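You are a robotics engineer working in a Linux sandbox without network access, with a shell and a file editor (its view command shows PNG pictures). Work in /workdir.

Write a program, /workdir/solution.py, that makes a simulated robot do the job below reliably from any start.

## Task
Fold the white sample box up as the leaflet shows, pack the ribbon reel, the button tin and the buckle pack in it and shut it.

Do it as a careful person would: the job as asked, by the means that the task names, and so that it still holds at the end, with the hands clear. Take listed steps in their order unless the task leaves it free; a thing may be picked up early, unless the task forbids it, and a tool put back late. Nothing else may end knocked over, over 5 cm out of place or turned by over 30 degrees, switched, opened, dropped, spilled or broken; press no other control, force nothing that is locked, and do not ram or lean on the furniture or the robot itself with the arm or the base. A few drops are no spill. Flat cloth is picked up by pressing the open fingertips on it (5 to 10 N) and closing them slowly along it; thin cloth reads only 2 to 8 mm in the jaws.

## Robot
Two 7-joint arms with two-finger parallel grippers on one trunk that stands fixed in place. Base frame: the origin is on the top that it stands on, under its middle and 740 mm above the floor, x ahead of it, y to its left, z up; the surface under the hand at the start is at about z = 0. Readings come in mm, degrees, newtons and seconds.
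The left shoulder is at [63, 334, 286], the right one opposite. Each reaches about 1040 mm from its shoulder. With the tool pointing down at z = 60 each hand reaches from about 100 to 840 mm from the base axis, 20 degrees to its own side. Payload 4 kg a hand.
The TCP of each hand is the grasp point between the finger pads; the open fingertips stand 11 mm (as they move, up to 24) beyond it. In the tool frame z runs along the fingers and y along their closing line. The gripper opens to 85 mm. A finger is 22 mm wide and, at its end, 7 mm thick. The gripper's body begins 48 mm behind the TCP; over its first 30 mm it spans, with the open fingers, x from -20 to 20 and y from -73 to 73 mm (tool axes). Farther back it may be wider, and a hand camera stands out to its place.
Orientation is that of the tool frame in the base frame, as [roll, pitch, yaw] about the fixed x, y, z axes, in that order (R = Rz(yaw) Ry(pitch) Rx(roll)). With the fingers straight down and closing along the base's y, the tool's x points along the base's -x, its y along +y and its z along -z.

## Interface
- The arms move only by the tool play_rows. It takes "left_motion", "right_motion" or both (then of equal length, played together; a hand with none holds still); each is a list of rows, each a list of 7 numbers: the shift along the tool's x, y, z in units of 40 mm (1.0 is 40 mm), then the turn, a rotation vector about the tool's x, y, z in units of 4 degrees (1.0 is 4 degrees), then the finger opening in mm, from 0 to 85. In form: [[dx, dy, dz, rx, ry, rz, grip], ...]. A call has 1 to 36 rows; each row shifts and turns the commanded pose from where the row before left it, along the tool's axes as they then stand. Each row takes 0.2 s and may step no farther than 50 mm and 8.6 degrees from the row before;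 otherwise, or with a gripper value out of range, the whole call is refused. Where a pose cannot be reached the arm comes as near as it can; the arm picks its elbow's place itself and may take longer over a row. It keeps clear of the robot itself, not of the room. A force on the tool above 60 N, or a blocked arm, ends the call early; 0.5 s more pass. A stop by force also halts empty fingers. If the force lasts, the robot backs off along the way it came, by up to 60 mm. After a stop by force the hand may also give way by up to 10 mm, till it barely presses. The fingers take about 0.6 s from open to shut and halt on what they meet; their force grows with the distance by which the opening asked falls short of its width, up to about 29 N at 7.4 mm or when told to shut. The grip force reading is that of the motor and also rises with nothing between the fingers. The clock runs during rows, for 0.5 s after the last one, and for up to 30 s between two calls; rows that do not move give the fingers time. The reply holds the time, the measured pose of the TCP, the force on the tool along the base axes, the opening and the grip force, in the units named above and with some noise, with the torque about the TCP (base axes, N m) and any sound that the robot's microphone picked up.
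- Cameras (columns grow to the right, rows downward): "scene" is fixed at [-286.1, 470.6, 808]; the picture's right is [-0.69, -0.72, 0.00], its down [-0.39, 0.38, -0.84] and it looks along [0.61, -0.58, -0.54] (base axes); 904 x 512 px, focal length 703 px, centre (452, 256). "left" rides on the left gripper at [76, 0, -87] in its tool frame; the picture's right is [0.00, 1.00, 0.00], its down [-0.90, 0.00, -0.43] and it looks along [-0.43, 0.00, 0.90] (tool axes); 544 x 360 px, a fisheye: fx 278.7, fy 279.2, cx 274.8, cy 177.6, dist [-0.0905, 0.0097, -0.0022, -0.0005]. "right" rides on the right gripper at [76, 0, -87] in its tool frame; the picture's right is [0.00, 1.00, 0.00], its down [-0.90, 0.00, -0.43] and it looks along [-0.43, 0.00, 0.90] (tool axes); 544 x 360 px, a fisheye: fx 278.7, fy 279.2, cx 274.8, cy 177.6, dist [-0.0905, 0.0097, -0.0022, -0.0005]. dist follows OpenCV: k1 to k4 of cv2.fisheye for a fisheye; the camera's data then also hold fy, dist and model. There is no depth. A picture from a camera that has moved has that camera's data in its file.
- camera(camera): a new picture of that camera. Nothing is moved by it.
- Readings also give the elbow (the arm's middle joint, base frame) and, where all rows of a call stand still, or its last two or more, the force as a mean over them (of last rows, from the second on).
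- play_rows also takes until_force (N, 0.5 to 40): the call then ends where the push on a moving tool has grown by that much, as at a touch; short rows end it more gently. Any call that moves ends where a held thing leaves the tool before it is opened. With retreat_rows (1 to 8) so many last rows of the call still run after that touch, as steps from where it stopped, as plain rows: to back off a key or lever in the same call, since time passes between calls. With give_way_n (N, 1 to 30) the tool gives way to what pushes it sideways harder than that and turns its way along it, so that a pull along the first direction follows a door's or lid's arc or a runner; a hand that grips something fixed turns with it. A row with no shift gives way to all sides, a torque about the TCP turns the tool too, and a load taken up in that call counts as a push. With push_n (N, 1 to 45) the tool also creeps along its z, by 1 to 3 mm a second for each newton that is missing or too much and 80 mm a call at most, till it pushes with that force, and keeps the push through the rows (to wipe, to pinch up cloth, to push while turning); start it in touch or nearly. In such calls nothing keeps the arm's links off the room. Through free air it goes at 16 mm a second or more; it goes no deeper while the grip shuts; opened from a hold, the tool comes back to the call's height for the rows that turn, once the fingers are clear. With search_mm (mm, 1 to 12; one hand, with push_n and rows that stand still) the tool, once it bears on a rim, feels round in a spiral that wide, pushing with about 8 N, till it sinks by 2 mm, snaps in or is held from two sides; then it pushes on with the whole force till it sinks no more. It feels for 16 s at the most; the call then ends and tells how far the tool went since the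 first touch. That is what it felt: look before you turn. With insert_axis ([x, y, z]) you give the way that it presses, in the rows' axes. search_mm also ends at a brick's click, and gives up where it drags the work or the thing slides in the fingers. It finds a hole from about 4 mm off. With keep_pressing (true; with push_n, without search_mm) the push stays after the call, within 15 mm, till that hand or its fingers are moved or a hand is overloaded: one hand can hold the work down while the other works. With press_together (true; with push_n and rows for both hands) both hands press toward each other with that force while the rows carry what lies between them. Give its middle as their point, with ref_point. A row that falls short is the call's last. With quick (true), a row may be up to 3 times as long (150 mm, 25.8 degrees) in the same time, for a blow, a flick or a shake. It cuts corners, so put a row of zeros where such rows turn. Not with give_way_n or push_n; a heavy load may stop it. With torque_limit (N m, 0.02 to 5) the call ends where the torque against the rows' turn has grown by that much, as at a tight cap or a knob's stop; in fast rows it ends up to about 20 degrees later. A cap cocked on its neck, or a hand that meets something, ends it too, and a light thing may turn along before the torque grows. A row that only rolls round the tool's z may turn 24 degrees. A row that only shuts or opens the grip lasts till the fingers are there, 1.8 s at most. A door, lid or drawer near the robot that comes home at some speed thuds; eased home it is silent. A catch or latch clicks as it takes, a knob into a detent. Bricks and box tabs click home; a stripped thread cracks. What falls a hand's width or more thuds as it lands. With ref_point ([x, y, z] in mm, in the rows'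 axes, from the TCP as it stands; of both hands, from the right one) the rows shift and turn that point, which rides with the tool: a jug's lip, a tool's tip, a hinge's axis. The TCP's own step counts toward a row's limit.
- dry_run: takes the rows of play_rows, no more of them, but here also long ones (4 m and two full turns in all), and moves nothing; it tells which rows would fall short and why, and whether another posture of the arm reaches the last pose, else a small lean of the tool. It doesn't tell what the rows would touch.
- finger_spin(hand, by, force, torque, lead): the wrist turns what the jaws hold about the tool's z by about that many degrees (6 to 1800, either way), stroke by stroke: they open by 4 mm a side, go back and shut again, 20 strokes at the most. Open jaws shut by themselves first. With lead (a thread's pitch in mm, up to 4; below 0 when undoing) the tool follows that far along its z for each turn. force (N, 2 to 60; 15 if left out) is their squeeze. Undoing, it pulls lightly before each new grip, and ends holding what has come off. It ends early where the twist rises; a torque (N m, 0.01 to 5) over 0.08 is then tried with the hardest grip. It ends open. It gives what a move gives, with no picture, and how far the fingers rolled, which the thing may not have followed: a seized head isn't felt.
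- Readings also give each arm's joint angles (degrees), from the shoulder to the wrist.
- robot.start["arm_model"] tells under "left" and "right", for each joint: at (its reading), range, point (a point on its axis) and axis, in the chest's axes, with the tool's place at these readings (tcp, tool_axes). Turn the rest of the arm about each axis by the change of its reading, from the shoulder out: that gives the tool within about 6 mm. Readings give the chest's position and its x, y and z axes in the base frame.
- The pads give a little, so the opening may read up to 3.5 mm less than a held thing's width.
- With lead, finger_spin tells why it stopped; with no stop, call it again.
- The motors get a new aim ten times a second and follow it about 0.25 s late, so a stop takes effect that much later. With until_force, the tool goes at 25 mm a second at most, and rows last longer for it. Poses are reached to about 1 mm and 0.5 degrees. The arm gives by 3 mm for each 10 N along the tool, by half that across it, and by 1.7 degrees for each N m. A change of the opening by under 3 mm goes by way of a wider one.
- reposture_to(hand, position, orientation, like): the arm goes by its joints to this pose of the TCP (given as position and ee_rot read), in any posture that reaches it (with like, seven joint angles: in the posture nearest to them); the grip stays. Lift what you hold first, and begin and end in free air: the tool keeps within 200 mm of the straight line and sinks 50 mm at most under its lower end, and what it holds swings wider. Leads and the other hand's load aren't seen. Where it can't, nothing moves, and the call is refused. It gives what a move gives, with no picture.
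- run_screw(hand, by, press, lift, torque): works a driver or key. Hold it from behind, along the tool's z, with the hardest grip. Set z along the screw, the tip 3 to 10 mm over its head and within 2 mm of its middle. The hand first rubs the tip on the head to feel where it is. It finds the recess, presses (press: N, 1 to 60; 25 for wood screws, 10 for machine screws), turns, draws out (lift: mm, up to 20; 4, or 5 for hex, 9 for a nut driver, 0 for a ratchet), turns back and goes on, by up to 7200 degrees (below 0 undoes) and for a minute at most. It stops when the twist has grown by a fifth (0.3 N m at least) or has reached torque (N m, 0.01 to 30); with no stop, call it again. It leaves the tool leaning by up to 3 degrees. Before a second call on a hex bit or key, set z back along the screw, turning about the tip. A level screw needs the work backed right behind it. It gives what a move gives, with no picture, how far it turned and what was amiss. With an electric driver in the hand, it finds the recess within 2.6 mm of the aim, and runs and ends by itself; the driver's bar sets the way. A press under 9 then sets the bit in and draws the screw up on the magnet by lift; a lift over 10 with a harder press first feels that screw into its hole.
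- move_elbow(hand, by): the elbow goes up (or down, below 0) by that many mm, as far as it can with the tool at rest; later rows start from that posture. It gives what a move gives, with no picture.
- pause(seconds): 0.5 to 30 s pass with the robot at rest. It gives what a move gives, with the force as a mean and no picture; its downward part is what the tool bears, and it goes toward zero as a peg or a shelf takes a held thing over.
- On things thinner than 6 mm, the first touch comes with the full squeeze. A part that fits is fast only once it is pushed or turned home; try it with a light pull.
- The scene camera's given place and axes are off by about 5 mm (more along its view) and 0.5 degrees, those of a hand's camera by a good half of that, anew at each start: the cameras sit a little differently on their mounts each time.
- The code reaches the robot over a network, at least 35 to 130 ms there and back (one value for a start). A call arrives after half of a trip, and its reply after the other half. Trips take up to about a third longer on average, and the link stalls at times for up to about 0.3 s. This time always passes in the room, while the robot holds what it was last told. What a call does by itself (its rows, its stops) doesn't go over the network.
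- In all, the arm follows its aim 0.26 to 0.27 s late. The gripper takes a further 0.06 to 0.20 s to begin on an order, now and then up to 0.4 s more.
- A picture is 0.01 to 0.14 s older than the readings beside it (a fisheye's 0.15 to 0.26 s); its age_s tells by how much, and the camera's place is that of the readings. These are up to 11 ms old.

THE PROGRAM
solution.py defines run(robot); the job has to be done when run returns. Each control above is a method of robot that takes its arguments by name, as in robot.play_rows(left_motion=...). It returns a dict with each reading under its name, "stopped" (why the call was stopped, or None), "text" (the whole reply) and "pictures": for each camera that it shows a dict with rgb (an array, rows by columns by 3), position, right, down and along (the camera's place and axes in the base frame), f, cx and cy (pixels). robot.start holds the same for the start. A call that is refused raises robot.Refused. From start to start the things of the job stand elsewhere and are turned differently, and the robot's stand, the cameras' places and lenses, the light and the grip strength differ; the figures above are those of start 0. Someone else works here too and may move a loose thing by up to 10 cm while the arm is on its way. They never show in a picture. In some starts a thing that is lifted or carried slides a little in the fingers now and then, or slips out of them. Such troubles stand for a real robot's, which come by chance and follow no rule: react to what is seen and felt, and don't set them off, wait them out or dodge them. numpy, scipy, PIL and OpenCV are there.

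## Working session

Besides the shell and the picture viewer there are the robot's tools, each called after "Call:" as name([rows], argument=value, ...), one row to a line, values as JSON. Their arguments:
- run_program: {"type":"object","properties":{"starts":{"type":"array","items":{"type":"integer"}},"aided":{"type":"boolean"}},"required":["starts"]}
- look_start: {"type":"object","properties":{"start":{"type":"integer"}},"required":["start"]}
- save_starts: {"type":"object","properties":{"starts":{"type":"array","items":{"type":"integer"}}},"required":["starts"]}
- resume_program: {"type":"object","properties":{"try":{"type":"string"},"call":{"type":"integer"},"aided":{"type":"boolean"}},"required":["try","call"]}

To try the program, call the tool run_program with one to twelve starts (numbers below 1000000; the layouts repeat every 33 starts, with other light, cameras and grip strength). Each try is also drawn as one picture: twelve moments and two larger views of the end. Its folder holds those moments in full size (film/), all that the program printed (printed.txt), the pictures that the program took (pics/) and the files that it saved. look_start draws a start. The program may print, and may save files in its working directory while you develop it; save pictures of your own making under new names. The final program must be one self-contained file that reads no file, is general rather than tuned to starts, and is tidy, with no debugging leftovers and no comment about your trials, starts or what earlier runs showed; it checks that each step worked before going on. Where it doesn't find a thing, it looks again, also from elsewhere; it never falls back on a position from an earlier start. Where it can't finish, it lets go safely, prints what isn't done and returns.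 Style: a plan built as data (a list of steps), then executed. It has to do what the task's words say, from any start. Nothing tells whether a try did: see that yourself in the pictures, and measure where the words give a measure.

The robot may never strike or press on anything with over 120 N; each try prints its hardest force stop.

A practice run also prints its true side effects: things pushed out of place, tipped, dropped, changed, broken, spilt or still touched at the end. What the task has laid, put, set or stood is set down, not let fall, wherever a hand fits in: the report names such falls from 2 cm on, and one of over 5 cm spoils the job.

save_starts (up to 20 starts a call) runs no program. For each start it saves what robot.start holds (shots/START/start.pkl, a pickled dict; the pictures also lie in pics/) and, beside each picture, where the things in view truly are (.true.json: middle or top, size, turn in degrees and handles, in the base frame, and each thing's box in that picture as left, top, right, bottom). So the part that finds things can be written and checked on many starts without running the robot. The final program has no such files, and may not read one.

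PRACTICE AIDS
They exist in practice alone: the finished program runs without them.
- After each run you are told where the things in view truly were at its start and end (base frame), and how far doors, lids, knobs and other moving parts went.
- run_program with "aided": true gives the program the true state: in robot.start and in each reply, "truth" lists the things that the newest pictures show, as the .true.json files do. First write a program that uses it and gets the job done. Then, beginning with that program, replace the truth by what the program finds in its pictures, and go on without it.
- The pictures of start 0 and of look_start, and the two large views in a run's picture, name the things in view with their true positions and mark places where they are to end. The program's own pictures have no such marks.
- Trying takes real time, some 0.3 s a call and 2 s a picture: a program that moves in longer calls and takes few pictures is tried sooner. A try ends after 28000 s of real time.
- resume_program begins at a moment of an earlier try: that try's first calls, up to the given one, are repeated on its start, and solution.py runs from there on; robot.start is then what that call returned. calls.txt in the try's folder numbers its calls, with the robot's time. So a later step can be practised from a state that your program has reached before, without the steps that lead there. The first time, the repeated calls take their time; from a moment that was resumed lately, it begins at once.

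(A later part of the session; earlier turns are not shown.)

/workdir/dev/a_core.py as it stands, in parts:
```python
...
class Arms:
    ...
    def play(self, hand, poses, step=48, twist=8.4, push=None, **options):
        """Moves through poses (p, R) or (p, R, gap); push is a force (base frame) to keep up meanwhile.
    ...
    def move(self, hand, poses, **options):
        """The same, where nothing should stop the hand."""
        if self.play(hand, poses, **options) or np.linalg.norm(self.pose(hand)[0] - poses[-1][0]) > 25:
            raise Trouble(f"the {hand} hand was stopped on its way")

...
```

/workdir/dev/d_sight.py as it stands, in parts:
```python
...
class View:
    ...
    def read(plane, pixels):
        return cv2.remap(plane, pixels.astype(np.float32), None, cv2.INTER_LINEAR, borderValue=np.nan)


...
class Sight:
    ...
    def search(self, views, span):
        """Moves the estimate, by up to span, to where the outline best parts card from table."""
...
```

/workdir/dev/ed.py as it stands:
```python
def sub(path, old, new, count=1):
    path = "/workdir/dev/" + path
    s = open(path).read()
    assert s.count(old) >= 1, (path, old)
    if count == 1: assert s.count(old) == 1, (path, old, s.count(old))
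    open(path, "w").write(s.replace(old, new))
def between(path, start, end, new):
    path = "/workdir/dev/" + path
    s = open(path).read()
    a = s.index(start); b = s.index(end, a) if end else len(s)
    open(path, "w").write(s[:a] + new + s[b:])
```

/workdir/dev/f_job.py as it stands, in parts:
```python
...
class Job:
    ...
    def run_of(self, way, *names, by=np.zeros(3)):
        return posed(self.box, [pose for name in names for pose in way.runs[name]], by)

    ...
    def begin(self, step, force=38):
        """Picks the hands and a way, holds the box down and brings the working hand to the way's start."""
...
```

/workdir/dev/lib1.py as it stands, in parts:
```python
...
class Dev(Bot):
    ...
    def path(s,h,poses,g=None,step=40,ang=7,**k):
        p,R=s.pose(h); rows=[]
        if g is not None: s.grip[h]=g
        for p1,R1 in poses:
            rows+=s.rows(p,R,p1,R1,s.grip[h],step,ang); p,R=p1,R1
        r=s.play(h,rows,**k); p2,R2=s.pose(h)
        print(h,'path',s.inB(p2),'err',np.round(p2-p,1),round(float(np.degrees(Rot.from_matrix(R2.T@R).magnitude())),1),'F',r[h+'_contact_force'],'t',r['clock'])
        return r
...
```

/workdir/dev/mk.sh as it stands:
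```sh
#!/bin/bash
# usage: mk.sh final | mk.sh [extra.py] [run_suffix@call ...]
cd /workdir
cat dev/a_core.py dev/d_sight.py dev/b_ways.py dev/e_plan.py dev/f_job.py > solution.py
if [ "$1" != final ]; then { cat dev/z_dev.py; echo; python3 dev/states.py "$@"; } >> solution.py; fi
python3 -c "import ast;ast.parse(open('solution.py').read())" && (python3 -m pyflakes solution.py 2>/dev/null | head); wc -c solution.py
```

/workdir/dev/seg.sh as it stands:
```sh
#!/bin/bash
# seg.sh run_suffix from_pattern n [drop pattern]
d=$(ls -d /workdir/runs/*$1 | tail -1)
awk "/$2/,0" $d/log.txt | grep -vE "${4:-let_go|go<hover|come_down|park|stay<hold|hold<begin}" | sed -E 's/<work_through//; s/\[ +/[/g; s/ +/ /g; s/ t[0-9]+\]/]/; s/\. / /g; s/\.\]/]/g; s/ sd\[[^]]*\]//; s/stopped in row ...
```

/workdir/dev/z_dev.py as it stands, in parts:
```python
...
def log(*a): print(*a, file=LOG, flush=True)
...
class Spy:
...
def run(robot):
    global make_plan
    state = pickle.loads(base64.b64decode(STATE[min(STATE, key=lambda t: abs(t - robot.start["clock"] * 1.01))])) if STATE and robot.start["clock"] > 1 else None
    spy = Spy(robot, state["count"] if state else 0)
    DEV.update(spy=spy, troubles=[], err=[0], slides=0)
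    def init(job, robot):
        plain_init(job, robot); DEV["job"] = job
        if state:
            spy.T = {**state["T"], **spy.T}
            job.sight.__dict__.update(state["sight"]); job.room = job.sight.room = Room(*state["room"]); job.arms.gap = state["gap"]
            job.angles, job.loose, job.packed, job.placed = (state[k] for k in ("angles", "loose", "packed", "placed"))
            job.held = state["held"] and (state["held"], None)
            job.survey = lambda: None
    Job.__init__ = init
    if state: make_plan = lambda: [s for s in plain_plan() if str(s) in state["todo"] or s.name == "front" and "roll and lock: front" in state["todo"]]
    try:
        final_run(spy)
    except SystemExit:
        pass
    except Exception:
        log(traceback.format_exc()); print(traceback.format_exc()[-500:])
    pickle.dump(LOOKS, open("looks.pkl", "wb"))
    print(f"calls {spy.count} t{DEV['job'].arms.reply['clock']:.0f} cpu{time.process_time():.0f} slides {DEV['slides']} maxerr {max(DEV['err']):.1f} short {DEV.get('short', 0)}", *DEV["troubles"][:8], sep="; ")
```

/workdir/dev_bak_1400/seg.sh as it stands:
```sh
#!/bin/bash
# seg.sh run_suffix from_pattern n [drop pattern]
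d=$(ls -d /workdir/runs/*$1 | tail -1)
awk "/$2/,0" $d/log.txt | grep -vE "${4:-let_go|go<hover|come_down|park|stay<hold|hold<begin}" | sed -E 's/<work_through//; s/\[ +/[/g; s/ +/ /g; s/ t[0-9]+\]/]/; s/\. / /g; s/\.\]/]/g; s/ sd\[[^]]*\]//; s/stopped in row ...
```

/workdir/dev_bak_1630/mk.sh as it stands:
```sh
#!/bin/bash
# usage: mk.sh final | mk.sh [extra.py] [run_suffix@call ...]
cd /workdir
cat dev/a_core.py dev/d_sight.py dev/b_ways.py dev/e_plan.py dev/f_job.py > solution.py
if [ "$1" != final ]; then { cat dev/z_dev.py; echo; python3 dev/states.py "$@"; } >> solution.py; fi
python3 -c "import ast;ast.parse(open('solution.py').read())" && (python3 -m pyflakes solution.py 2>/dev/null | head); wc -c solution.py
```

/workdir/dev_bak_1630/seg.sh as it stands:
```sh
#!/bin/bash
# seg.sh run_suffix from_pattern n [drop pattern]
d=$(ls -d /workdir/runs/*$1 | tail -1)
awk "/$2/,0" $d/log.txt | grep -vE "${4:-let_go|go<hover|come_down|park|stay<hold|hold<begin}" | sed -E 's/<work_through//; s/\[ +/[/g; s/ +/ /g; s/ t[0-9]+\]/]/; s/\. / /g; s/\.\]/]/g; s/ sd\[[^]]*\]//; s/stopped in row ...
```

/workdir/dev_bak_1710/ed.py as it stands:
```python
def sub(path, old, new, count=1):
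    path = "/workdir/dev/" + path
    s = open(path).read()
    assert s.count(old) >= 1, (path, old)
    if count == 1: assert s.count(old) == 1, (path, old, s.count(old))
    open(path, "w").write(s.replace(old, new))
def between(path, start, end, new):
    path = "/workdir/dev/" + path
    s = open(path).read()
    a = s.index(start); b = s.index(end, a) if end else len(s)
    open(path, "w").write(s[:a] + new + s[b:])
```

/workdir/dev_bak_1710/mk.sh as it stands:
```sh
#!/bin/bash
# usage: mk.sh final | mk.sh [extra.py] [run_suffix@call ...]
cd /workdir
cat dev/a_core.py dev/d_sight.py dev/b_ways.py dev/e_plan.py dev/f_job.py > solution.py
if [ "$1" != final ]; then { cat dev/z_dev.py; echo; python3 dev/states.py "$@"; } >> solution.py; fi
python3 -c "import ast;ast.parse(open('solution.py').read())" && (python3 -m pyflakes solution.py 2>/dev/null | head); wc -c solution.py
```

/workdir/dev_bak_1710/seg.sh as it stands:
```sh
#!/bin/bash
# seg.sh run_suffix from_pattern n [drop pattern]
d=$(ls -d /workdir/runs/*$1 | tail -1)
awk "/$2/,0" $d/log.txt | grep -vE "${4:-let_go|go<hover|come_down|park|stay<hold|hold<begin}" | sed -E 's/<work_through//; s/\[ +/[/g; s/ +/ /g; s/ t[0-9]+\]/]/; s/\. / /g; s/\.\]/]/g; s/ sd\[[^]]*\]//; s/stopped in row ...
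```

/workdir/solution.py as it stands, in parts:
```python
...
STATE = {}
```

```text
truly, at the end (base frame, mm): white sample box middle [302.0, 227.0, 2.0], turned -30.0 degrees; ribbon reel middle [263.0, 232.0, 13.0], turned 23.0 degrees; white sample box inside top [303.0, 228.0, 3.0], turned -30.0 degrees; button tin middle [318.0, 163.0, 12.0], turned 66.0 degrees; buckle pack middle [317.0, 252.0, 12.0], turned -125.0 degrees; white sample box lid flap middle [332.0, 279.0, 208.0], turned to 53.6 degrees (shut 90.0, open 0.0); white sample box lid middle [351.0, 312.0, 121.0], turned to 52.4 degrees (shut 90.0, open 0.0); white sample box left lid wing middle [263.0, 340.0, 119.0], turned to 95.4 degrees (shut 90.0, open 0.0); white sample box back wall middle [353.0, 316.0, 22.0], turned to 51.4 degrees (shut 90.0, open 0.0); white sample box wall top middle [260.0, 154.0, 53.0], turned to 89.8 degrees (shut 90.0, open 0.0); white sample box left back ear middle [285.0, 334.0, 27.0], turned to 86.7 degrees (shut 90.0, open 0.0); white sample box front wall middle [259.0, 151.0, 27.0], turned to 89.4 degrees (shut 90.0, open 0.0); white sample box inner wall middle [262.0, 158.0, 27.0], turned to 89.4 degrees (shut 90.0, open 0.0); sample box leaflet middle [543.0, 127.0, 133.0], turned -119.0 degrees; white sample box left side middle [218.0, 275.0, 27.0], turned to 89.3 degrees (shut 90.0, open 0.0); checked neckerchief middle [228.0, -255.0, 21.0]
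truly, parts that move: white sample box left lid wing turns from 90 (shut) to 0 (open) degrees: 0 at the start, 0 to 168.7 on the way, 95.4 at the end; white sample box left back ear turns from 90 (shut) to 0 (open) degrees: 0 at the start, -74.4 to 146 on the way, 86.7 at the end; white sample box right front ear turns from 90 (shut) to 0 (open) degrees: -0 at the start, -73.5 to 143 on the way, 89.6 at the end; white sample box front wall turns from 90 (shut) to 0 (open) degrees: -0 at the start, -0 to 90.8 on the way, 89.4 at the end; white sample box wall top turns from 90 (shut) to 0 (open) degrees: -0 at the start, -0 to 97.7 on the way, 89.8 at the end; white sample box inner wall turns from 90 (shut) to 0 (open) degrees: -0 at the start, -0 to 108.2 on the way, 89.4 at the end; white sample box right side turns from 90 (shut) to 0 (open) degrees: 0 at the start, 0 to 159.4 on the way, 89.3 at the end; white sample box left side turns from 90 (shut) to 0 (open) degrees: 0 at the start, 0 to 159.7 on the way, 89.3 at the end
Stopped: the lid catches on something.  Not done: shut: lid.
calls 668 t936 cpu99 slides 1 maxerr 9.9 short 0; 330:lwf:the left wing has not stayed where it sh; 527:lids:the lid has not gone home; 566:lids:the lid has not gone home; 590:lids:the lid catches on something; 614:lids:the box is not to be seen as it should b; 637:lids:the box is not to be seen as it should b; 663:lids:the lid catches on something

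start 52: the program ran to its end; ended at 159 s after 144 calls; force stops 0; side effects: none; picture: runs/080_start52/film.png
truly, at the start (base frame, mm): white sample box middle [265.0, 145.0, 2.0], turned -5.0 degrees; ribbon reel middle [53.0, -144.0, 19.0], turned -110.0 degrees; white sample box inside top [265.0, 146.0, 3.0], turned -5.0 degrees; button tin middle [133.0, -173.0, 18.0], turned -110.0 degrees; buckle pack middle [226.0, -206.0, 18.0], turned -110.0 degrees; white sample box right front ear middle [376.0, 22.0, 2.0], turned to -0.0 degrees (shut 90.0, open 0.0); white sample box right side middle [386.0, 134.0, 2.0], turned to -0.0 degrees (shut 90.0, open 0.0); white sample box front wall middle [254.0, 33.0, 2.0], turned to -0.0 degrees (shut 90.0, open 0.0); white sample box right back ear middle [396.0, 245.0, 2.0], turned to 0.0 degrees (shut 90.0, open 0.0); white sample box wall top middle [252.0, 4.0, 2.0], turned to -0.0 degrees (shut 90.0, open 0.0); white sample box inner wall middle [249.0, -24.0, 2.0], turned to -0.0 degrees (shut 90.0, open 0.0); white sample box back wall middle [275.0, 257.0, 2.0], turned to -0.0 degrees (shut 90.0, open 0.0); white sample box right lid wing middle [396.0, 356.0, 2.0], turned to 0.0 degrees (shut 90.0, open 0.0); white sample box left front ear middle [133.0, 44.0, 2.0], turned to -0.0 degrees (shut 90.0, open 0.0); white sample box left side middle [143.0, 156.0, 2.0], turned to 0.0 degrees (shut 90.0, open 0.0); trimmings board middle [143.0, -176.0, 5.0], turned -110.0 degrees
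truly, at the end (base frame, mm): white sample box middle [265.0, 147.0, 2.0], turned -5.0 degrees; ribbon reel middle [53.0, -144.0, 19.0], turned -110.0 degrees; white sample box inside top [265.0, 149.0, 3.0], turned -5.0 degrees; button tin middle [133.0, -173.0, 18.0], turned -110.0 degrees; buckle pack middle [226.0, -206.0, 18.0], turned -110.0 degrees; white sample box right lid wing middle [397.0, 359.0, 2.0], turned to 0.0 degrees (shut 90.0, open 0.0); white sample box right back ear middle [397.0, 247.0, 2.0], turned to 0.1 degrees (shut 90.0, open 0.0); white sample box lid middle [285.0, 366.0, 2.0], turned to -0.0 degrees (shut 90.0, open 0.0); white sample box back wall middle [275.0, 259.0, 2.0], turned to 0.0 degrees (shut 90.0, open 0.0); white sample box right side middle [387.0, 136.0, 2.0], turned to 0.2 degrees (shut 90.0, open 0.0); white sample box lid flap middle [294.0, 468.0, 2.0], turned to 0.0 degrees (shut 90.0, open 0.0); white sample box inner wall middle [250.0, -22.0, 2.0], turned to -0.0 degrees (shut 90.0, open 0.0); white sample box wall top middle [252.0, 7.0, 2.0], turned to -0.0 degrees (shut 90.0, open 0.0); white sample box front wall middle [255.0, 35.0, 2.0], turned to 0.0 degrees (shut 90.0, open 0.0); white sample box right front ear middle [377.0, 24.0, 2.0], turned to 0.0 degrees (shut 90.0, open 0.0); white sample box left lid wing middle [174.0, 379.0, 2.0], turned to -0.0 degrees (shut 90.0, open 0.0)
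truly, parts that move: white sample box right front ear turns from 90 (shut) to 0 (open) degrees: -0 at the start, -0 to -0 on the way, 0 at the end; white sample box right side turns from 90 (shut) to 0 (open) degrees: -0 at the start, -0 to 0.2 on the way, 0.2 at the end; white sample box front wall turns from 90 (shut) to 0 (open) degrees: -0 at the start, -0 to -0 on the way, 0 at the end; white sample box right back ear turns from 90 (shut) to 0 (open) degrees: 0 at the start, 0 to 0.1 on the way, 0.1 at the end; white sample box wall top turns from 90 (shut) to 0 (open) degrees: -0 at the start, -0 to -0 on the way, -0 at the end; white sample box inner wall turns from 90 (shut) to 0 (open) degrees: -0 at the start, -0 to -0 on the way, -0 at the end; white sample box back wall turns from 90 (shut) to 0 (open) degrees: -0 at the start, -0 to 0.1 on the way, 0 at the end; white sample box right lid wing turns from 90 (shut) to 0 (open) degrees: 0 at the start, 0 to 0 on the way, 0 at the end
Stopped: the right hand was stopped on its way.  Not done: fold: left side, fold: right side, tuck in: left front ear, tuck in: left back ear, tuck in: right front ear, tuck in: right back ear, curl: front, lock: front, fold: left wing, fold: right wing, fold: flap, swing up: back, pack: ribbon reel, pack: button tin, pack: buckle pack, shut: lid.
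calls 144 t159 cpu11 slides 0 maxerr 2.1 short 6; 30:lsf:the right hand was stopped on its way; 51:lsf:the right hand was stopped on its way; 71:lsf:the right hand was stopped on its way; 92:lsf:the right hand was stopped on its way; 114:lsf:the right hand was stopped on its way; 138:lsf:the right hand was stopped on its way

start 53: the program ran to its end; ended at 738 s after 532 calls; force stops 0; side effects: none; picture: runs/080_start53/film.png
truly, at the start (base frame, mm): white sample box middle [322.0, 443.0, 2.0], turned 119.0 degrees; ribbon reel middle [510.0, 713.0, 19.0], turned -150.0 degrees; white sample box inside top [321.0, 442.0, 3.0], turned 119.0 degrees; button tin middle [552.0, 639.0, 18.0], turned -150.0 degrees; buckle pack middle [600.0, 554.0, 18.0], turned -150.0 degrees; sample box leaflet middle [547.0, 159.0, 133.0], turned -120.0 degrees; white sample box inner wall middle [471.0, 524.0, 2.0], turned to -0.0 degrees (shut 90.0, open 0.0); white sample box wall top middle [447.0, 510.0, 2.0], turned to -0.0 degrees (shut 90.0, open 0.0); trimmings board middle [557.0, 631.0, 5.0], turned -150.0 degrees; white sample box front wall middle [421.0, 496.0, 2.0], turned to -0.0 degrees (shut 90.0, open 0.0); white sample box right front ear middle [363.0, 604.0, 2.0], turned to -0.0 degrees (shut 90.0, open 0.0); white sample box left front ear middle [480.0, 389.0, 2.0], turned to -0.0 degrees (shut 90.0, open 0.0); white sample box right side middle [264.0, 550.0, 2.0], turned to 0.0 degrees (shut 90.0, open 0.0); white sample box left back ear middle [282.0, 282.0, 2.0], turned to 0.0 degrees (shut 90.0, open 0.0); white sample box left side middle [381.0, 335.0, 2.0], turned to 0.0 degrees (shut 90.0, open 0.0); white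 sample box left lid wing middle [180.0, 238.0, 2.0], turned to 0.0 degrees (shut 90.0, open 0.0)
truly, at the end (base frame, mm): white sample box middle [274.0, 219.0, 2.0], turned -27.0 degrees; white sample box lid middle [277.0, 224.0, 49.0], turned to 93.5 degrees (shut 90.0, open 0.0); white sample box back wall middle [313.0, 297.0, 27.0], turned to 88.8 degrees (shut 90.0, open 0.0); white sample box wall top middle [237.0, 144.0, 53.0], turned to 87.1 degrees (shut 90.0, open 0.0); white sample box front wall middle [235.0, 141.0, 27.0], turned to 89.4 degrees (shut 90.0, open 0.0); white sample box inner wall middle [238.0, 147.0, 28.0], turned to 92.1 degrees (shut 90.0, open 0.0); sample box leaflet middle [547.0, 159.0, 133.0], turned -120.0 degrees; white sample box right side middle [361.0, 175.0, 27.0], turned to 89.6 degrees (shut 90.0, open 0.0); white sample box left lid wing middle [195.0, 262.0, 29.0], turned to 95.9 degrees (shut 90.0, open 0.0); white sample box left side middle [188.0, 262.0, 27.0], turned to 89.5 degrees (shut 90.0, open 0.0)
truly, parts that move: white sample box inner wall turns from 90 (shut) to 0 (open) degrees: -0 at the start, -0 to 108.9 on the way, 92.1 at the end; white sample box wall top turns from 90 (shut) to 0 (open) degrees: -0 at the start, -0 to 96.5 on the way, 87.1 at the end; white sample box front wall turns from 90 (shut) to 0 (open) degrees: -0 at the start, -0 to 90.5 on the way, 89.4 at the end; white sample box right front ear turns from 90 (shut) to 0 (open) degrees: -0 at the start, -77.2 to 141.3 on the way, 89.6 at the end; white sample box left front ear turns from 90 (shut) to 0 (open) degrees: -0 at the start, -75.3 to 145 on the way, 89.6 at the end; white sample box right side turns from 90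 (shut) to 0 (open) degrees: 0 at the start, 0 to 160.6 on the way, 89.6 at the end; white sample box left back ear turns from 90 (shut) to 0 (open) degrees: 0 at the start, -75.3 to 142.9 on the way, 89.5 at the end; white sample box left side turns from 90 (shut) to 0 (open) degrees: 0 at the start, 0 to 160 on the way, 89.5 at the end
The box is folded, packed and shut.
calls 532 t738 cpu69 slides 2 maxerr 55.2 short 0; 482:lids:the lid catches on something

start 56: the program ran to its end; ended at 1234 s after 791 calls; force stops 0; side effects: none; picture: runs/080_start56/film.png
truly, at the start (base frame, mm): white sample box middle [242.0, 109.0, 2.0], turned 16.0 degrees; ribbon reel middle [250.0, -190.0, 19.0], turned 87.0 degrees; white sample box inside top [242.0, 110.0, 3.0], turned 16.0 degrees; button tin middle [165.0, -185.0, 18.0], turned 87.0 degrees; buckle pack middle [67.0, -179.0, 18.0], turned 87.0 degrees; white sample box right front ear middle [391.0, 35.0, 2.0], turned to -0.0 degrees (shut 90.0, open 0.0); white sample box wall top middle [282.0, -27.0, 2.0], turned to -0.0 degrees (shut 90.0, open 0.0); white sample box inner wall middle [290.0, -54.0, 2.0], turned to -0.0 degrees (shut 90.0, open 0.0); white sample box front wall middle [274.0, 1.0, 2.0], turned to -0.0 degrees (shut 90.0, open 0.0); white sample box right side middle [360.0, 143.0, 2.0], turned to 0.0 degrees (shut 90.0, open 0.0); white sample box left front ear middle [156.0, -33.0, 2.0], turned to -0.0 degrees (shut 90.0, open 0.0); white sample box left side middle [125.0, 75.0, 2.0], turned to 0.0 degrees (shut 90.0, open 0.0); white sample box right back ear middle [328.0, 250.0, 2.0], turned to 0.0 degrees (shut 90.0, open 0.0); trimmings board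 middle [155.0, -184.0, 5.0], turned 87.0 degrees; white sample box back wall middle [211.0, 217.0, 2.0], turned to -0.0 degrees (shut 90.0, open 0.0); white sample box left back ear middle [94.0, 182.0, 2.0], turned to 0.0 degrees (shut 90.0, open 0.0)
truly, at the end (base frame, mm): white sample box middle [300.0, 275.0, 2.0], turned -167.0 degrees; ribbon reel middle [339.0, 298.0, 13.0], turned -84.0 degrees; white sample box inside top [300.0, 274.0, 3.0], turned -167.0 degrees; button tin middle [257.0, 276.0, 12.0], turned -8.0 degrees; buckle pack middle [304.0, 237.0, 12.0], turned -77.0 degrees; white sample box lid flap middle [361.0, 19.0, 140.0], turned to 62.5 degrees (shut 90.0, open 0.0); white sample box inner wall middle [274.0, 385.0, 46.0], turned to 64.2 degrees (shut 90.0, open 0.0); white sample box left front ear middle [346.0, 376.0, 28.0], turned to 82.5 degrees (shut 90.0, open 0.0); white sample box right lid wing middle [257.0, 70.0, 93.0], turned to 97.7 degrees (shut 90.0, open 0.0); white sample box left lid wing middle [431.0, 112.0, 93.0], turned to 96.9 degrees (shut 90.0, open 0.0); white sample box wall top middle [269.0, 404.0, 28.0], turned to 54.4 degrees (shut 90.0, open 0.0); white sample box lid middle [346.0, 83.0, 75.0], turned to -0.6 degrees (shut 90.0, open 0.0); white sample box front wall middle [274.0, 382.0, 13.0], turned to 26.8 degrees (shut 90.0, open 0.0); white sample box left side middle [394.0, 298.0, 27.0], turned to 88.9 degrees (shut 90.0, open 0.0); white sample box right back ear middle [253.0, 175.0, 28.0], turned to 83.5 degrees (shut 90.0, open 0.0); white sample box left back ear middle [386.0, 207.0, 28.0], turned to 84.0 degrees (shut 90.0, open 0.0)
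truly, parts that move: white sample box right front ear turns from 90 (shut) to 0 (open) degrees: -0 at the start, -70.7 to 144.1 on the way, 81.4 at the end; white sample box wall top turns from 90 (shut) to 0 (open) degrees: -0 at the start, -0 to 96.3 on the way, 54.4 at the end; white sample box inner wall turns from 90 (shut) to 0 (open) degrees: -0 at the start, -0 to 108.9 on the way, 64.2 at the end; white sample box front wall turns from 90 (shut) to 0 (open) degrees: -0 at the start, -0 to 89.8 on the way, 26.8 at the end; white sample box right side turns from 90 (shut) to 0 (open) degrees: 0 at the start, 0 to 158.6 on the way, 88.2 at the end; white sample box left front ear turns from 90 (shut) to 0 (open) degrees: -0 at the start, -75.8 to 145.6 on the way, 82.5 at the end; white sample box left side turns from 90 (shut) to 0 (open) degrees: 0 at the start, 0 to 160.1 on the way, 88.9 at the end; white sample box right back ear turns from 90 (shut) to 0 (open) degrees: 0 at the start, -70.7 to 147.6 on the way, 83.5 at the end
Stopped: the card is not felt where it should be.  Not done: shut: lid.
calls 791 t1234 cpu311 slides 5 maxerr 46.1 short 0; 432:backs:the card is not felt where it should be; 489:rrp:the box is not to be seen as it should b; 525:rrp:the box is not to be seen as it should b; 584:btp:the button tin is not in the fingers; 650:lids:the box is not to be seen as it should b; 677:lids:the lid catches on something; 713:lids:the card is not felt where it should be; 740:lids:the box has slipped from under the holdi
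```

```bash
cd /workdir; D='let_go|go<hover|stay<hold|hold<begin|reach<|<reach|raise_el|park|release|search|likeliest|fit@|move<come|move<begin'; for s in 40 51 39 45 48 53; do W=150 dev/seg.sh 080_start$s "== shut" 60 "$D" | awk '{print} /^!!/{exit}'; echo; done
```

```text
== shut: lid at call 501, box [299.4 218.8 -25.8]
 [502] travel<go R[-57.1 -109.2 176.5] F[-0.5 -0.4 0.7] g0 E18/63 | 
 [510] touch<come_down R[-39.6 -92.3 77.9] F[0 -1.7 0.7] g0 touch | 
 [513] travel<go L[44.6 334.4 236.9] F[0.5 0 -0.4] g0 H18 | 
 [519] move<shut L[56.9 135.7 46.9] F[9.5 26.4 5.9] g0 H20 | top=82 inner=97 lbe=85 back=29 lid=82 box[297 206 -30]
!! shut: Trouble the left hand was stopped on its way

== shut: lid at call 500, box [236.9 -184.7 172.6]
 [501] travel<go L[4.8 -15.3 144.1] F[0.6 -0.1 -0.5] g0 | 
 [502] travel<go L[17.6 -68.7 159.1] F[-0.4 0.6 -1.1] g0 | 
 [503] travel<go L[34.4 -110.2 176.1] F[-0.3 0.3 0.9] g0 E73/7 | 
 [510] touch<come_down L[33.8 -92.1 76.5] F[-0.4 -0.7 0.2] g0 touch | 
 [513] travel<go R[-98.4 287.1 311.7] F[-0.4 -0.3 0.1] g0 H20 | 
 [514] travel<go R[-53.9 330.9 241.8] F[-0.8 -0 -0.1] g0 H19 | 
 [515] travel<go R[-51.4 334.8 238.1] F[-0.1 -0.4 0.4] g0 H18 | 
 [521] move<shut R[-52.7 123.9 58.5] F[-5 23.6 17.1] g0 H21 | lbe=158 lw=111 back=39 lid=106 rbe=158 rw=111 box[240 -179 175]
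 [522] shut R[-54 125.2 58.7] F[-2.4 5.1 4.9] g0 H20 touch | lbe=153 back=35 lid=100 rbe=153
!! shut: Trouble the lid catches on something

== shut: lid at call 483, box [326.9 301.9 -45.3]
 [484] travel<go R[53 -119.9 171.6] F[-0.4 -0.1 -0.1] g0 | 
 [492] touch<come_down R[41.6 -96.9 74.5] F[-0.2 -1.3 0.5] g0 touch | 
!! shut: Trouble the card is not felt where it should be

== shut: lid at call 499, box [308.2 281.6 173.9]
 [500] travel<go L[33.6 -111.2 177.5] F[0 -0.3 0.1] g0 | 
 [507] touch<come_down L[35.2 -93.1 76.5] F[-0.5 -1.2 -0.1] g0 touch | 
 [509] travel<go R[-70 283.7 275.4] F[-1.4 -0.4 -0.4] g0 H20 | 
 [510] travel<go R[-63 312.4 254.1] F[-0.3 0.1 0.1] g0 H20 | 
 [511] travel<go R[-50.6 334.1 238.3] F[0.2 -0.5 0.1] g0 E13/77 J[66 20 46 104 -32 74 -105] H21 | 
 [513] travel<go R[-50.6 334.5 236.7] F[-0.1 -0.1 -0.1] g0 H21 | 
 [519] move<shut R[-46.6 112.1 55 ] F[-0.9 2.8 0.4] g0 H19 | lbe=89 back=84 lid=7 rbe=89
 [520] shut R[-50.2 67.1 104.5] F[-0.4 2.8 1.9] g0 E13/93 H19 | back=90 lid=46
 [521] move<shut L[34.5 -138.5 86.3] F[-0.2 0.1 -1 ] g0 E27/93 | 
 [522] move<shut R[-50.3 59.7 94 ] F[1.2 1.1 3.4] g0 E27/89 | lid=61
 [523] move<shut L[35.4 -89.2 83 ] F[-0.6 -1.6 -0.4] g0 E19/87 | lid=59 flap=93
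 [524] shut R[-52.3 57.5 94.7] F[2.3 5.4 11.7] g0 E20/88 | flap=95 box[309 286 176]
 [525] shut R[-52.8 57.8 94.5] F[0.7 0.9 1.9] g0 E19/87 touch | back=88 lid=64
 [526] shut R[-52.9 57.8 93.9] F[0.7 1.6 0.6] g0 E17/84 touch | 
 [527] move<shut L[34.2 -139.4 92 ] F[0.2 -0.5 0.9] g0 E26/87 | flap=63
 [528] shut R[-52.1 55.6 81.6] F[-1.1 -0.7 4.9] g0 E25/86 | back=90 lid=80
 [529] shut R[-52.2 55.2 80.1] F[-2.3 1.7 8.9] g0 E25/88 | lid=83 flap=60
 [530] pause<shut L[34.2 -138.8 92.1] F[-0 0 0.1] g0 R[-51.8 55 80 ] F[-1.5 1.3 10 ] g0 E25/88 | 
 [531] shut R[-47.9 57 114.6] F[-0.5 1.9 -0.2] g0 E25/85 | back=80 lid=58
 [532] move<shut R[-53.6 -26.3 121.3] F[-0.8 5.5 6.9] g0 | back=75 lid=54 flap=89 box[308 363 -167]
 [533] touch<shut R[-54 -26.5 121.2] F[-0.7 1.6 0.5] g0 touch | back=73 lid=57
 [534] shut R[-53.2 -26.4 171.4] F[-0.8 -0.3 0.1] g0 | back=66 flap=65
!! shut: Trouble the lid has not gone home

== shut: lid at call 495, box [307.1 246.6 -21.3]
 [496] travel<go R[-54.2 -111.4 175.6] F[-0.2 -0.2 1.2] g0 | 
 [503] touch<come_down R[-42.7 -92.6 76.3] F[-0.9 -1 -0.3] g0 touch | 
 [506] travel<go L[45.3 334.1 236.5] F[-0.1 -0 0.3] g0 H19 | 
 [512] move<shut L[45.6 114.5 52.6] F[0.8 3.4 -0.2] g0 H21 | lbe=90 lid=7 back=90 rbe=90
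 [513] shut L[45.4 65.1 101.8] F[0.4 1.9 1.5] g0 H20 | lid=56
 [514] move<shut R[-41.8 -141.9 82.6] F[-0.9 0.3 -1.1] g0 E6/76 | 
 [515] move<shut L[44.9 59.3 92.3] F[0.4 1.3 1.6] g0 E10/76 | lid=69
 [516] move<shut R[-43.3 -88.5 82.8] F[-0.7 -1.5 -0.4] g0 E10/73 | flap=93
 [517] shut L[45.5 59.3 91.1] F[-1.6 2.5 8.7] g0 E7/74 | flap=96
 [518] shut L[45.2 58.6 87.5] F[-1.2 0.6 1.8] g0 E7/77 touch | lid=75
 [519] shut L[45.3 58.3 87.7] F[-0.5 -0.1 1.5] g0 E10/78 touch | flap=93
 [520] move<shut R[-44.2 -139.3 93.1] F[-0.5 -0.7 0.8] g0 E10/74 | 
 [521] shut L[44.7 57.5 87.9] F[-1 1.3 2.8] g0 E9/75 touch | 
 [522] shut L[44.4 57.8 88 ] F[-0.2 0.8 1.8] g0 E10/75 touch | lid=77 back=88
 [523] pause<shut L[44.7 57.9 87.9] F[-1.1 0.6 2 ] g0 R[-43.5 -138.6 93.2] F[0 -0.1 0 ] g0 E10/75 | 
 [524] shut L[45.1 57.2 126.8] F[1 0.8 -0.3] g0 E8/75 | lid=58 flap=63 back=79
 [525] move<shut L[43.5 -28.2 116.5] F[0.2 0.3 0.1] g0 E6/75 | lid=72 back=90 box[309 244 -23]
 [526] touch<shut L[45.2 -28.7 91.3] F[-0.7 -0.2 -0.1] g0 E3/75 touch | lid=84 flap=50
 [527] shut L[44.3 -27.5 140.1] F[0.9 0.2 -0.1] g0 E5/75 | lid=70 back=85
!! shut: Trouble the lid has not gone home

== shut: lid at call 462, box [311.2 256.4 -21.6]
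 [464] travel<go R[-20.6 -109.2 175.9] F[0.7 0.8 0.4] g0 | 
 [471] touch<come_down R[-7.9 -94.3 76.9] F[0.5 -1.1 0.9] g0 touch | 
 [474] travel<go L[54.5 325.2 239 ] F[-0.3 -0 -1.1] g0 H19 | 
 [475] travel<go L[50.5 334.3 236.5] F[-0.4 0.2 -0.6] g0 H20 | 
 [481] move<shut L[45.6 111.4 54.5] F[0.5 2.7 1.3] g0 H21 | inner=92 top=87 lbe=89 back=83 lid=38 rbe=89
 [482] shut L[50.9 68.8 103.9] F[0.2 -0.7 2.2] g0 H20 touch | lw=96 back=81 lid=59
!! shut: Trouble the lid catches on something
```

```bash
cd /workdir; cat dev/states.py; cat > tmp/x_up.py <<'EOF'
def shut(self, step):
    arms = self.arms
    hand, way = self.begin(step, 20)
    i = step.ways.index(way); log("WAY", list(product((0, -45, 45), (0, -15, 15, -30, 30), (40, 30)))[i])
    arms.move(hand, self.run_of(way, "near"), step=25)
    for pose in self.run_of(way, "up"):
        arms.play(hand, [pose], step=25)
    raise SystemExit
Job.shut = shut
EOF
dev/mk.sh tmp/x_up.py 080_start40@501 080_start51@500; grep -h -A14 "== shut" runs/07[0-9]_*/log.txt runs/06[89]*/log.txt runs/080*/log.txt | wc -l; python3 - <<'EOF'
import glob,re
for f in sorted(glob.glob('/workdir/runs/0[78][09]_*/log.txt')):
    t=open(f).read()
    m=re.search(r'== swing up.*?\n==',t,re.S)
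    if m: print(f.split('/')[-2], re.findall(r'(back=\d+|lid=-?\d+|flap=\d+)',m[0]))
EOF
```

```text
import sys, glob, base64
S, extra = {}, ""
for a in sys.argv[1:]:
    if a.endswith(".py"): extra += open(a).read()
    elif "@" in a:
        suf, c = a.split("@"); d = sorted(glob.glob(f"/workdir/runs/*{suf}"))[-1]
        t = [float(l.split()[1]) for l in open(d + "/calls.txt") if l.split()[0] == c][0]
        S[t] = base64.b64encode(open(f"{d}/state{int(c):04d}.pkl", "rb").read()).decode()
print("STATE =", repr(S)); print(extra)
364048 solution.py
1055
070_start33 ['flap=90', 'lid=16', 'flap=62', 'back=54', 'flap=65', 'back=17']
070_start36 ['flap=90', 'lid=18', 'flap=63', 'back=52', 'flap=65', 'back=15']
070_start49 ['flap=90', 'lid=21', 'back=50', 'flap=61', 'lid=5', 'back=14', 'flap=64']
070_start55 ['flap=90', 'back=51', 'lid=19', 'flap=62', 'back=16', 'lid=5', 'flap=66']
079_start37 ['flap=90', 'flap=63', 'lid=13', 'back=56', 'flap=65', 'lid=1', 'back=17']
079_start40 ['flap=89', 'back=57', 'lid=10', 'flap=64', 'back=17']
079_start44 ['flap=90', 'back=54', 'lid=16', 'flap=61', 'back=17', 'lid=5', 'flap=66']
079_start54 ['flap=90', 'back=51', 'lid=17', 'flap=63', 'back=16']
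079_start88 ['flap=90', 'back=59', 'lid=9', 'flap=43', 'back=19', 'lid=-0', 'flap=65']
080_start39 ['flap=90', 'lid=20', 'flap=61', 'back=16', 'lid=6', 'flap=65']
080_start40 ['flap=89', 'back=24', 'lid=47', 'flap=57', 'back=39', 'lid=32', 'flap=59', 'back=9', 'flap=66']
080_start41 ['flap=90', 'back=53', 'lid=16', 'flap=63', 'back=16', 'lid=3', 'flap=66']
080_start45 ['flap=89', 'lid=19', 'flap=43', 'back=16', 'flap=62']
080_start48 ['flap=90', 'lid=17', 'flap=62', 'back=53', 'back=17']
080_start51 ['flap=90', 'back=27', 'lid=44', 'flap=57', 'back=46', 'lid=25', 'flap=60', 'back=14', 'flap=65']
080_start53 ['flap=90', 'back=40', 'lid=31', 'flap=59', 'back=44', 'lid=27', 'back=13', 'flap=63']
080_start56 []
080_start64 ['flap=89', 'back=52', 'lid=18', 'flap=52', 'back=55', 'lid=14', 'back=17', 'flap=63']
```

Call:
resume_program(try="080_start40", call=501, aided=true)

```text
start 40: the program ran to its end; ended at 1094 s after 133 calls; force stops 5, the hardest at 65 N; side effects: none; picture: runs/081_start40/film.png
truly, at the start (base frame, mm): white sample box middle [299.0, 420.0, 2.0], turned 130.0 degrees; ribbon reel middle [701.0, 564.0, 19.0], turned 29.0 degrees; white sample box inside top [298.0, 419.0, 3.0], turned 130.0 degrees; button tin middle [659.0, 639.0, 18.0], turned 29.0 degrees; buckle pack middle [612.0, 724.0, 18.0], turned 29.0 degrees; sample box leaflet middle [549.0, 117.0, 133.0], turned -123.0 degrees; white sample box front wall middle [385.0, 492.0, 2.0], turned to -0.0 degrees (shut 90.0, open 0.0); white sample box wall top middle [407.0, 511.0, 2.0], turned to -0.0 degrees (shut 90.0, open 0.0); white sample box inner wall middle [429.0, 529.0, 2.0], turned to -0.0 degrees (shut 90.0, open 0.0); white sample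 box right front ear middle [306.0, 586.0, 2.0], turned to -0.0 degrees (shut 90.0, open 0.0); white sample box left front ear middle [464.0, 399.0, 2.0], turned to -0.0 degrees (shut 90.0, open 0.0); white sample box right side middle [220.0, 513.0, 2.0], turned to 0.0 degrees (shut 90.0, open 0.0); white sample box left side middle [378.0, 327.0, 2.0], turned to 0.0 degrees (shut 90.0, open 0.0); white sample box left back ear middle [293.0, 255.0, 2.0], turned to 0.0 degrees (shut 90.0, open 0.0); white sample box left lid wing middle [202.0, 191.0, 2.0], turned to 0.0 degrees (shut 90.0, open 0.0); white sample box back wall middle [214.0, 347.0, 2.0], turned to -0.0 degrees (shut 90.0, open 0.0)
truly, at the end (base frame, mm): white sample box middle [299.0, 217.0, 2.0], turned -26.0 degrees; ribbon reel middle [262.0, 228.0, 13.0], turned -132.0 degrees; white sample box inside top [300.0, 219.0, 3.0], turned -26.0 degrees; button tin middle [336.0, 190.0, 12.0], turned -116.0 degrees; buckle pack middle [319.0, 255.0, 12.0], turned -116.0 degrees; white sample box wall top middle [263.0, 142.0, 53.0], turned to 90.1 degrees (shut 90.0, open 0.0); white sample box front wall middle [262.0, 139.0, 27.0], turned to 89.4 degrees (shut 90.0, open 0.0); white sample box inner wall middle [265.0, 145.0, 27.0], turned to 89.1 degrees (shut 90.0, open 0.0); checked neckerchief middle [228.0, -255.0, 21.0]; white sample box left side middle [212.0, 259.0, 27.0], turned to 89.2 degrees (shut 90.0, open 0.0); white sample box right side middle [387.0, 175.0, 27.0], turned to 89.5 degrees (shut 90.0, open 0.0); white sample box left back ear middle [276.0, 327.0, 27.0], turned to 79.7 degrees (shut 90.0, open 0.0); white sample box right back ear middle [398.0, 266.0, 27.0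], turned to 83.8 degrees (shut 90.0, open 0.0); sample box leaflet middle [549.0, 117.0, 133.0], turned -123.0 degrees; white sample box back wall middle [348.0, 318.0, 6.0], turned to 9.4 degrees (shut 90.0, open 0.0); white sample box left lid wing middle [307.0, 441.0, 64.0], turned to 96.6 degrees (shut 90.0, open 0.0)
truly, parts that move: white sample box front wall turns from 90 (shut) to 0 (open) degrees: -0 at the start, -0 to 90.5 on the way, 89.4 at the end; white sample box wall top turns from 90 (shut) to 0 (open) degrees: -0 at the start, -0 to 96.8 on the way, 90.1 at the end; white sample box inner wall turns from 90 (shut) to 0 (open) degrees: -0 at the start, -1.6 to 108.7 on the way, 89.1 at the end; white sample box right front ear turns from 90 (shut) to 0 (open) degrees: -0 at the start, -75.5 to 141 on the way, 89.6 at the end; white sample box left front ear turns from 90 (shut) to 0 (open) degrees: -0 at the start, -68.6 to 138.5 on the way, 89.6 at the end; white sample box right side turns from 90 (shut) to 0 (open) degrees: 0 at the start, 0 to 160.1 on the way, 89.5 at the end; white sample box left side turns from 90 (shut) to 0 (open) degrees: 0 at the start, 0 to 157.9 on the way, 89.2 at the end; white sample box left back ear turns from 90 (shut) to 0 (open) degrees: 0 at the start, -68.6 to 140.8 on the way, 79.7 at the end
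Stopped: the box is not to be seen as it should be.  Not done: shut: lid.
calls 633 t1094 cpu256 slides 0 maxerr 495.5 short 0
```

```bash
cd /workdir; python3 - <<'EOF'
import sys; sys.path.insert(0,'/workdir/dev')
from ed import *
sub('z_dev.py','''    state = pickle.loads(base64.b64decode(STATE[min(STATE, key=lambda t: abs(t - robot.start["clock"] * 1.01))])) if STATE and robot.start["clock"] > 1 else None
''','''    def misfit(t):
        T, now = pickle.loads(base64.b64decode(STATE[t]))["T"], Spy(robot).T
        return abs(t - robot.start["clock"]) / 10 + np.mean([np.linalg.norm(np.subtract(T[n]["centre"], now[n]["centre"])) for n in now if n in T and "centre" in T[n]] or [0])
    state = pickle.loads(base64.b64decode(STATE[min(STATE, key=misfit)])) if STATE and robot.start["clock"] > 1 else None
''')
EOF
D='let_go|go<hover|stay<hold|hold<begin|reach<|<reach|raise_el|park|release|search|likeliest|move<come|travel|touch<come'; for s in 080_start40 080_start51 080_start53 080_start48 079_start40; do W=170 dev/seg.sh $s "== swing" 60 "$D" | awk 'NR>1&&/^==/{exit} {print}' | tail -n +3; echo; done
```

```text
 fit@416 share 0.69 n373 moved[0.2 0.7 -0.1] ERR[0.2 1.3 -0.5] 
 fit@416 share 0.69 n369 moved[0.8 -0.6 0.1] ERR[0.2 1.4 -0.6] 
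 fit@416 share 0.69 n370 moved[1.2 -0.2 -0.1] ERR[0.2 1.4 -0.6] 
 [418] move<begin L[39.7 305.4 176.7] F[0.4 -0.4 0.2] g60 H22 | 
 [419] move<swing_up L[39.8 311.4 36.3] F[1 -0 0.6] g60 H20 | 
 [420] move<swing_up L[40.7 300.7 41.9] F[-0.2 -1.9 1.8] g3 H22 | flap=89
 [421] close<swing_up L[40.7 300.7 41.9] F[-0.8 -2.3 2.5] g3 H21 | 
 [422] move<swing_up L[41.2 145.6 225.3] F[-1.3 0 -3.6] g3 H23 | top=90 inner=89 lbe=81 back=24 lid=47 flap=57 tilt4
 [423] pause<let_set L[42.2 145.2 225.4] F[-0.8 -0.8 -4.3] g3 H22 | lbe=85 back=39 lid=32 flap=59
 [424] move<let_set L[36.9 210.8 232.5] F[0.5 0.4 0.2] g60 H21 | lbe=80 back=9 flap=66
 favours 0.90
 fit@427 share 0.74 n288 moved[-1.1 0.4 0.8] ERR[-1 -0.3 0.3] 

 fit@404 share 0.54 n287 moved[-0 1.9 -0.2] ERR[-0.8 1.2 0.3] 
 fit@404 share 0.61 n285 moved[1.5 1.8 -0.3] ERR[0.7 -0.2 0.4] 
 fit@414 share 0.57 n247 moved[-1.4 0.8 -0 ] ERR[-0.7 0.6 0.4] 
 fit@414 share 0.61 n251 moved[-0.4 2.1 -0 ] ERR[-1.3 0.6 0.6] 
 fit@414 share 0.61 n251 moved[-0.3 2.3 0.1] ERR[-1.3 0.6 0.6] 
 [416] move<begin R[-45.8 305.2 168.3] F[-0.6 0 -1.1] g60 H21 | rfe=90
 [417] move<swing_up R[-48.5 310.6 39.2] F[0.8 -0.1 1.2] g60 H22 | 
 [418] move<swing_up R[-49.4 301 42.3] F[0.2 -2.3 1.3] g3 H21 | flap=90
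 [419] close<swing_up R[-49.4 301.1 42.3] F[0.2 -2.4 1.8] g3 H22 | 
 [420] move<swing_up R[-47.7 147.7 227.2] F[-1 -0.7 -5.7] g3 H23 | back=27 top=88 inner=91 lid=44 flap=57 tilt4
 [421] pause<let_set R[-47.2 147.4 227.1] F[-0.9 -1.4 -5.5] g3 H21 | back=46 lid=25 rbe=86 flap=60
 [422] move<let_set R[-50.8 213.1 233 ] F[-0.2 -0 1 ] g60 H22 | back=14 rbe=81 flap=65
 favours 0.91
 fit@425 share 0.63 n238 moved[0.3 0.4 0 ] ERR[-1 2 -0.3] 
 fit@425 share 0.64 n238 moved[-0.6 1.4 -1.1] ERR[-1.1 1.9 -0.3] 
 fit@425 share 0.63 n235 moved[-1.1 1.1 0.7] ERR[-1 2 -0.4] 

 fit@370 share 0.72 n264 moved[1.2 0.1 0.2] ERR[0.5 0.2 0.3] 
 fit@381 share 0.66 n401 moved[0.2 0.7 -0.1] ERR[0.7 -0 0.2] 
 fit@381 share 0.67 n397 moved[1.2 0.3 0 ] ERR[0.2 0.2 0.3] 
 fit@381 share 0.68 n403 moved[-0.5 -2.5 -0.3] ERR[0.8 -0 0.3] 
 [383] move<begin L[41.1 308.6 171.7] F[-0.3 0.2 -0.1] g61 H21 | 
 [384] move<swing_up L[40.5 304.2 40.9] F[-0 -0.4 0.2] g61 H22 | 
 [385] move<swing_up L[40.1 300.7 43.3] F[0.3 -2.4 4.3] g3 H22 | flap=90
 [386] close<swing_up L[40.1 300.7 43.3] F[0.4 -3.3 4.2] g3 H21 | 
 [387] move<swing_up L[37.8 148.1 225.2] F[0.9 -1.2 -4.8] g3 E76/42 J[68 17 49 128 41 48 -28] H21 | inner=90 top=89 lbe=85 back=40 lid=31 flap=59
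 [388] pause<let_set L[37.8 148 225.9] F[0.7 -0.9 -4.3] g3 E76/42 H20 | back=44 lid=27
 [389] move<let_set L[42.9 215.3 233.3] F[-0.2 -0.3 0.1] g60 E76/43 J[57 17 51 126 45 42 -21] H22 | lbe=81 back=13 flap=63
 favours 0.90
 fit@392 share 0.79 n351 moved[-0.1 1.2 0.3] ERR[-0.4 0.1 0.4] 

 fit@408 share 0.63 n320 moved[0.6 -1.4 0.2] ERR[0.5 0.7 0.2] 
 fit@408 share 0.63 n310 moved[1 -1.1 0.3] ERR[1.3 2.9 0.4] 
 fit@418 share 0.73 n374 moved[-0.8 -2.7 -0.1] ERR[0.7 0.4 0.3] 
 [420] move<begin L[39.2 304.4 173 ] F[0.5 0.4 0 ] g60 H21 | 
 [421] move<swing_up L[41.8 311.1 40.7] F[-0.9 0.3 0.2] g60 H21 | 
 [422] move<swing_up L[39.4 300.5 42.4] F[0.3 -1.3 3.5] g3 H21 | flap=90
 [423] close<swing_up L[39.4 300.5 42.4] F[0.1 -1.8 4 ] g3 H20 | 
 [424] move<swing_up L[38.9 146.9 225.7] F[-0.1 -0.5 -3.9] g3 H23 | lbe=87 top=91 inner=88 lid=17 flap=62 back=53
 [425] pause<let_set L[39.4 146.7 226 ] F[-1 -1.1 -4.8] g3 H23 | 
 [426] move<let_set L[41.5 213.5 234.2] F[-0.2 0.2 0 ] g60 H23 | lbe=83 back=17
 favours 0.93
 fit@429 share 0.67 n343 moved[0.3 -1.1 0.2] ERR[-0 -1.6 0.5] back:24/17
 fit@429 share 0.67 n334 moved[2.1 1.1 0.5] ERR[1.4 2.1 0.3] back:9/17
 fit@429 share 0.67 n327 moved[2.4 1.1 0.4] ERR[1.6 2 0.4] back:9/17

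 fit@393 share 0.80 n329 moved[0.4 0.6 -0 ] ERR[0.7 1.3 0 ] 
 [395] move<begin L[-41.5 307.6 170.6] F[1.3 -0 1.6] g60 H21 | 
 [396] move<swing_up L[-40 304.3 42.2] F[-0.1 0.8 0.1] g60 H21 | 
 [397] move<swing_up L[-40.1 299.9 42.5] F[-0.8 -3.2 2.9] g3 H21 | flap=89
 [398] close<swing_up L[-40 300 42.5] F[-0.1 -3.8 3.1] g3 H21 | 
 [399] move<swing_up L[-40.4 148.9 225.7] F[1.8 -0.6 -3.7] g3 E170/15 J[85 24 94 138 28 15 15] H23 | back=57 lid=10 flap=64
 [400] pause<let_set L[-40.9 149.1 225.6] F[2.4 -1 -3.6] g3 E166/15 H23 | 
 [401] move<let_set L[-40 212.2 233.1] F[-0.2 -0.5 0.1] g60 E140/15 J[65 21 81 133 30 13 20] H22 | back=17
 favours 0.94
 fit@404 share 0.85 n255 moved[-0.1 0.5 -0 ] ERR[-0.4 -0.2 -0 ] 
```

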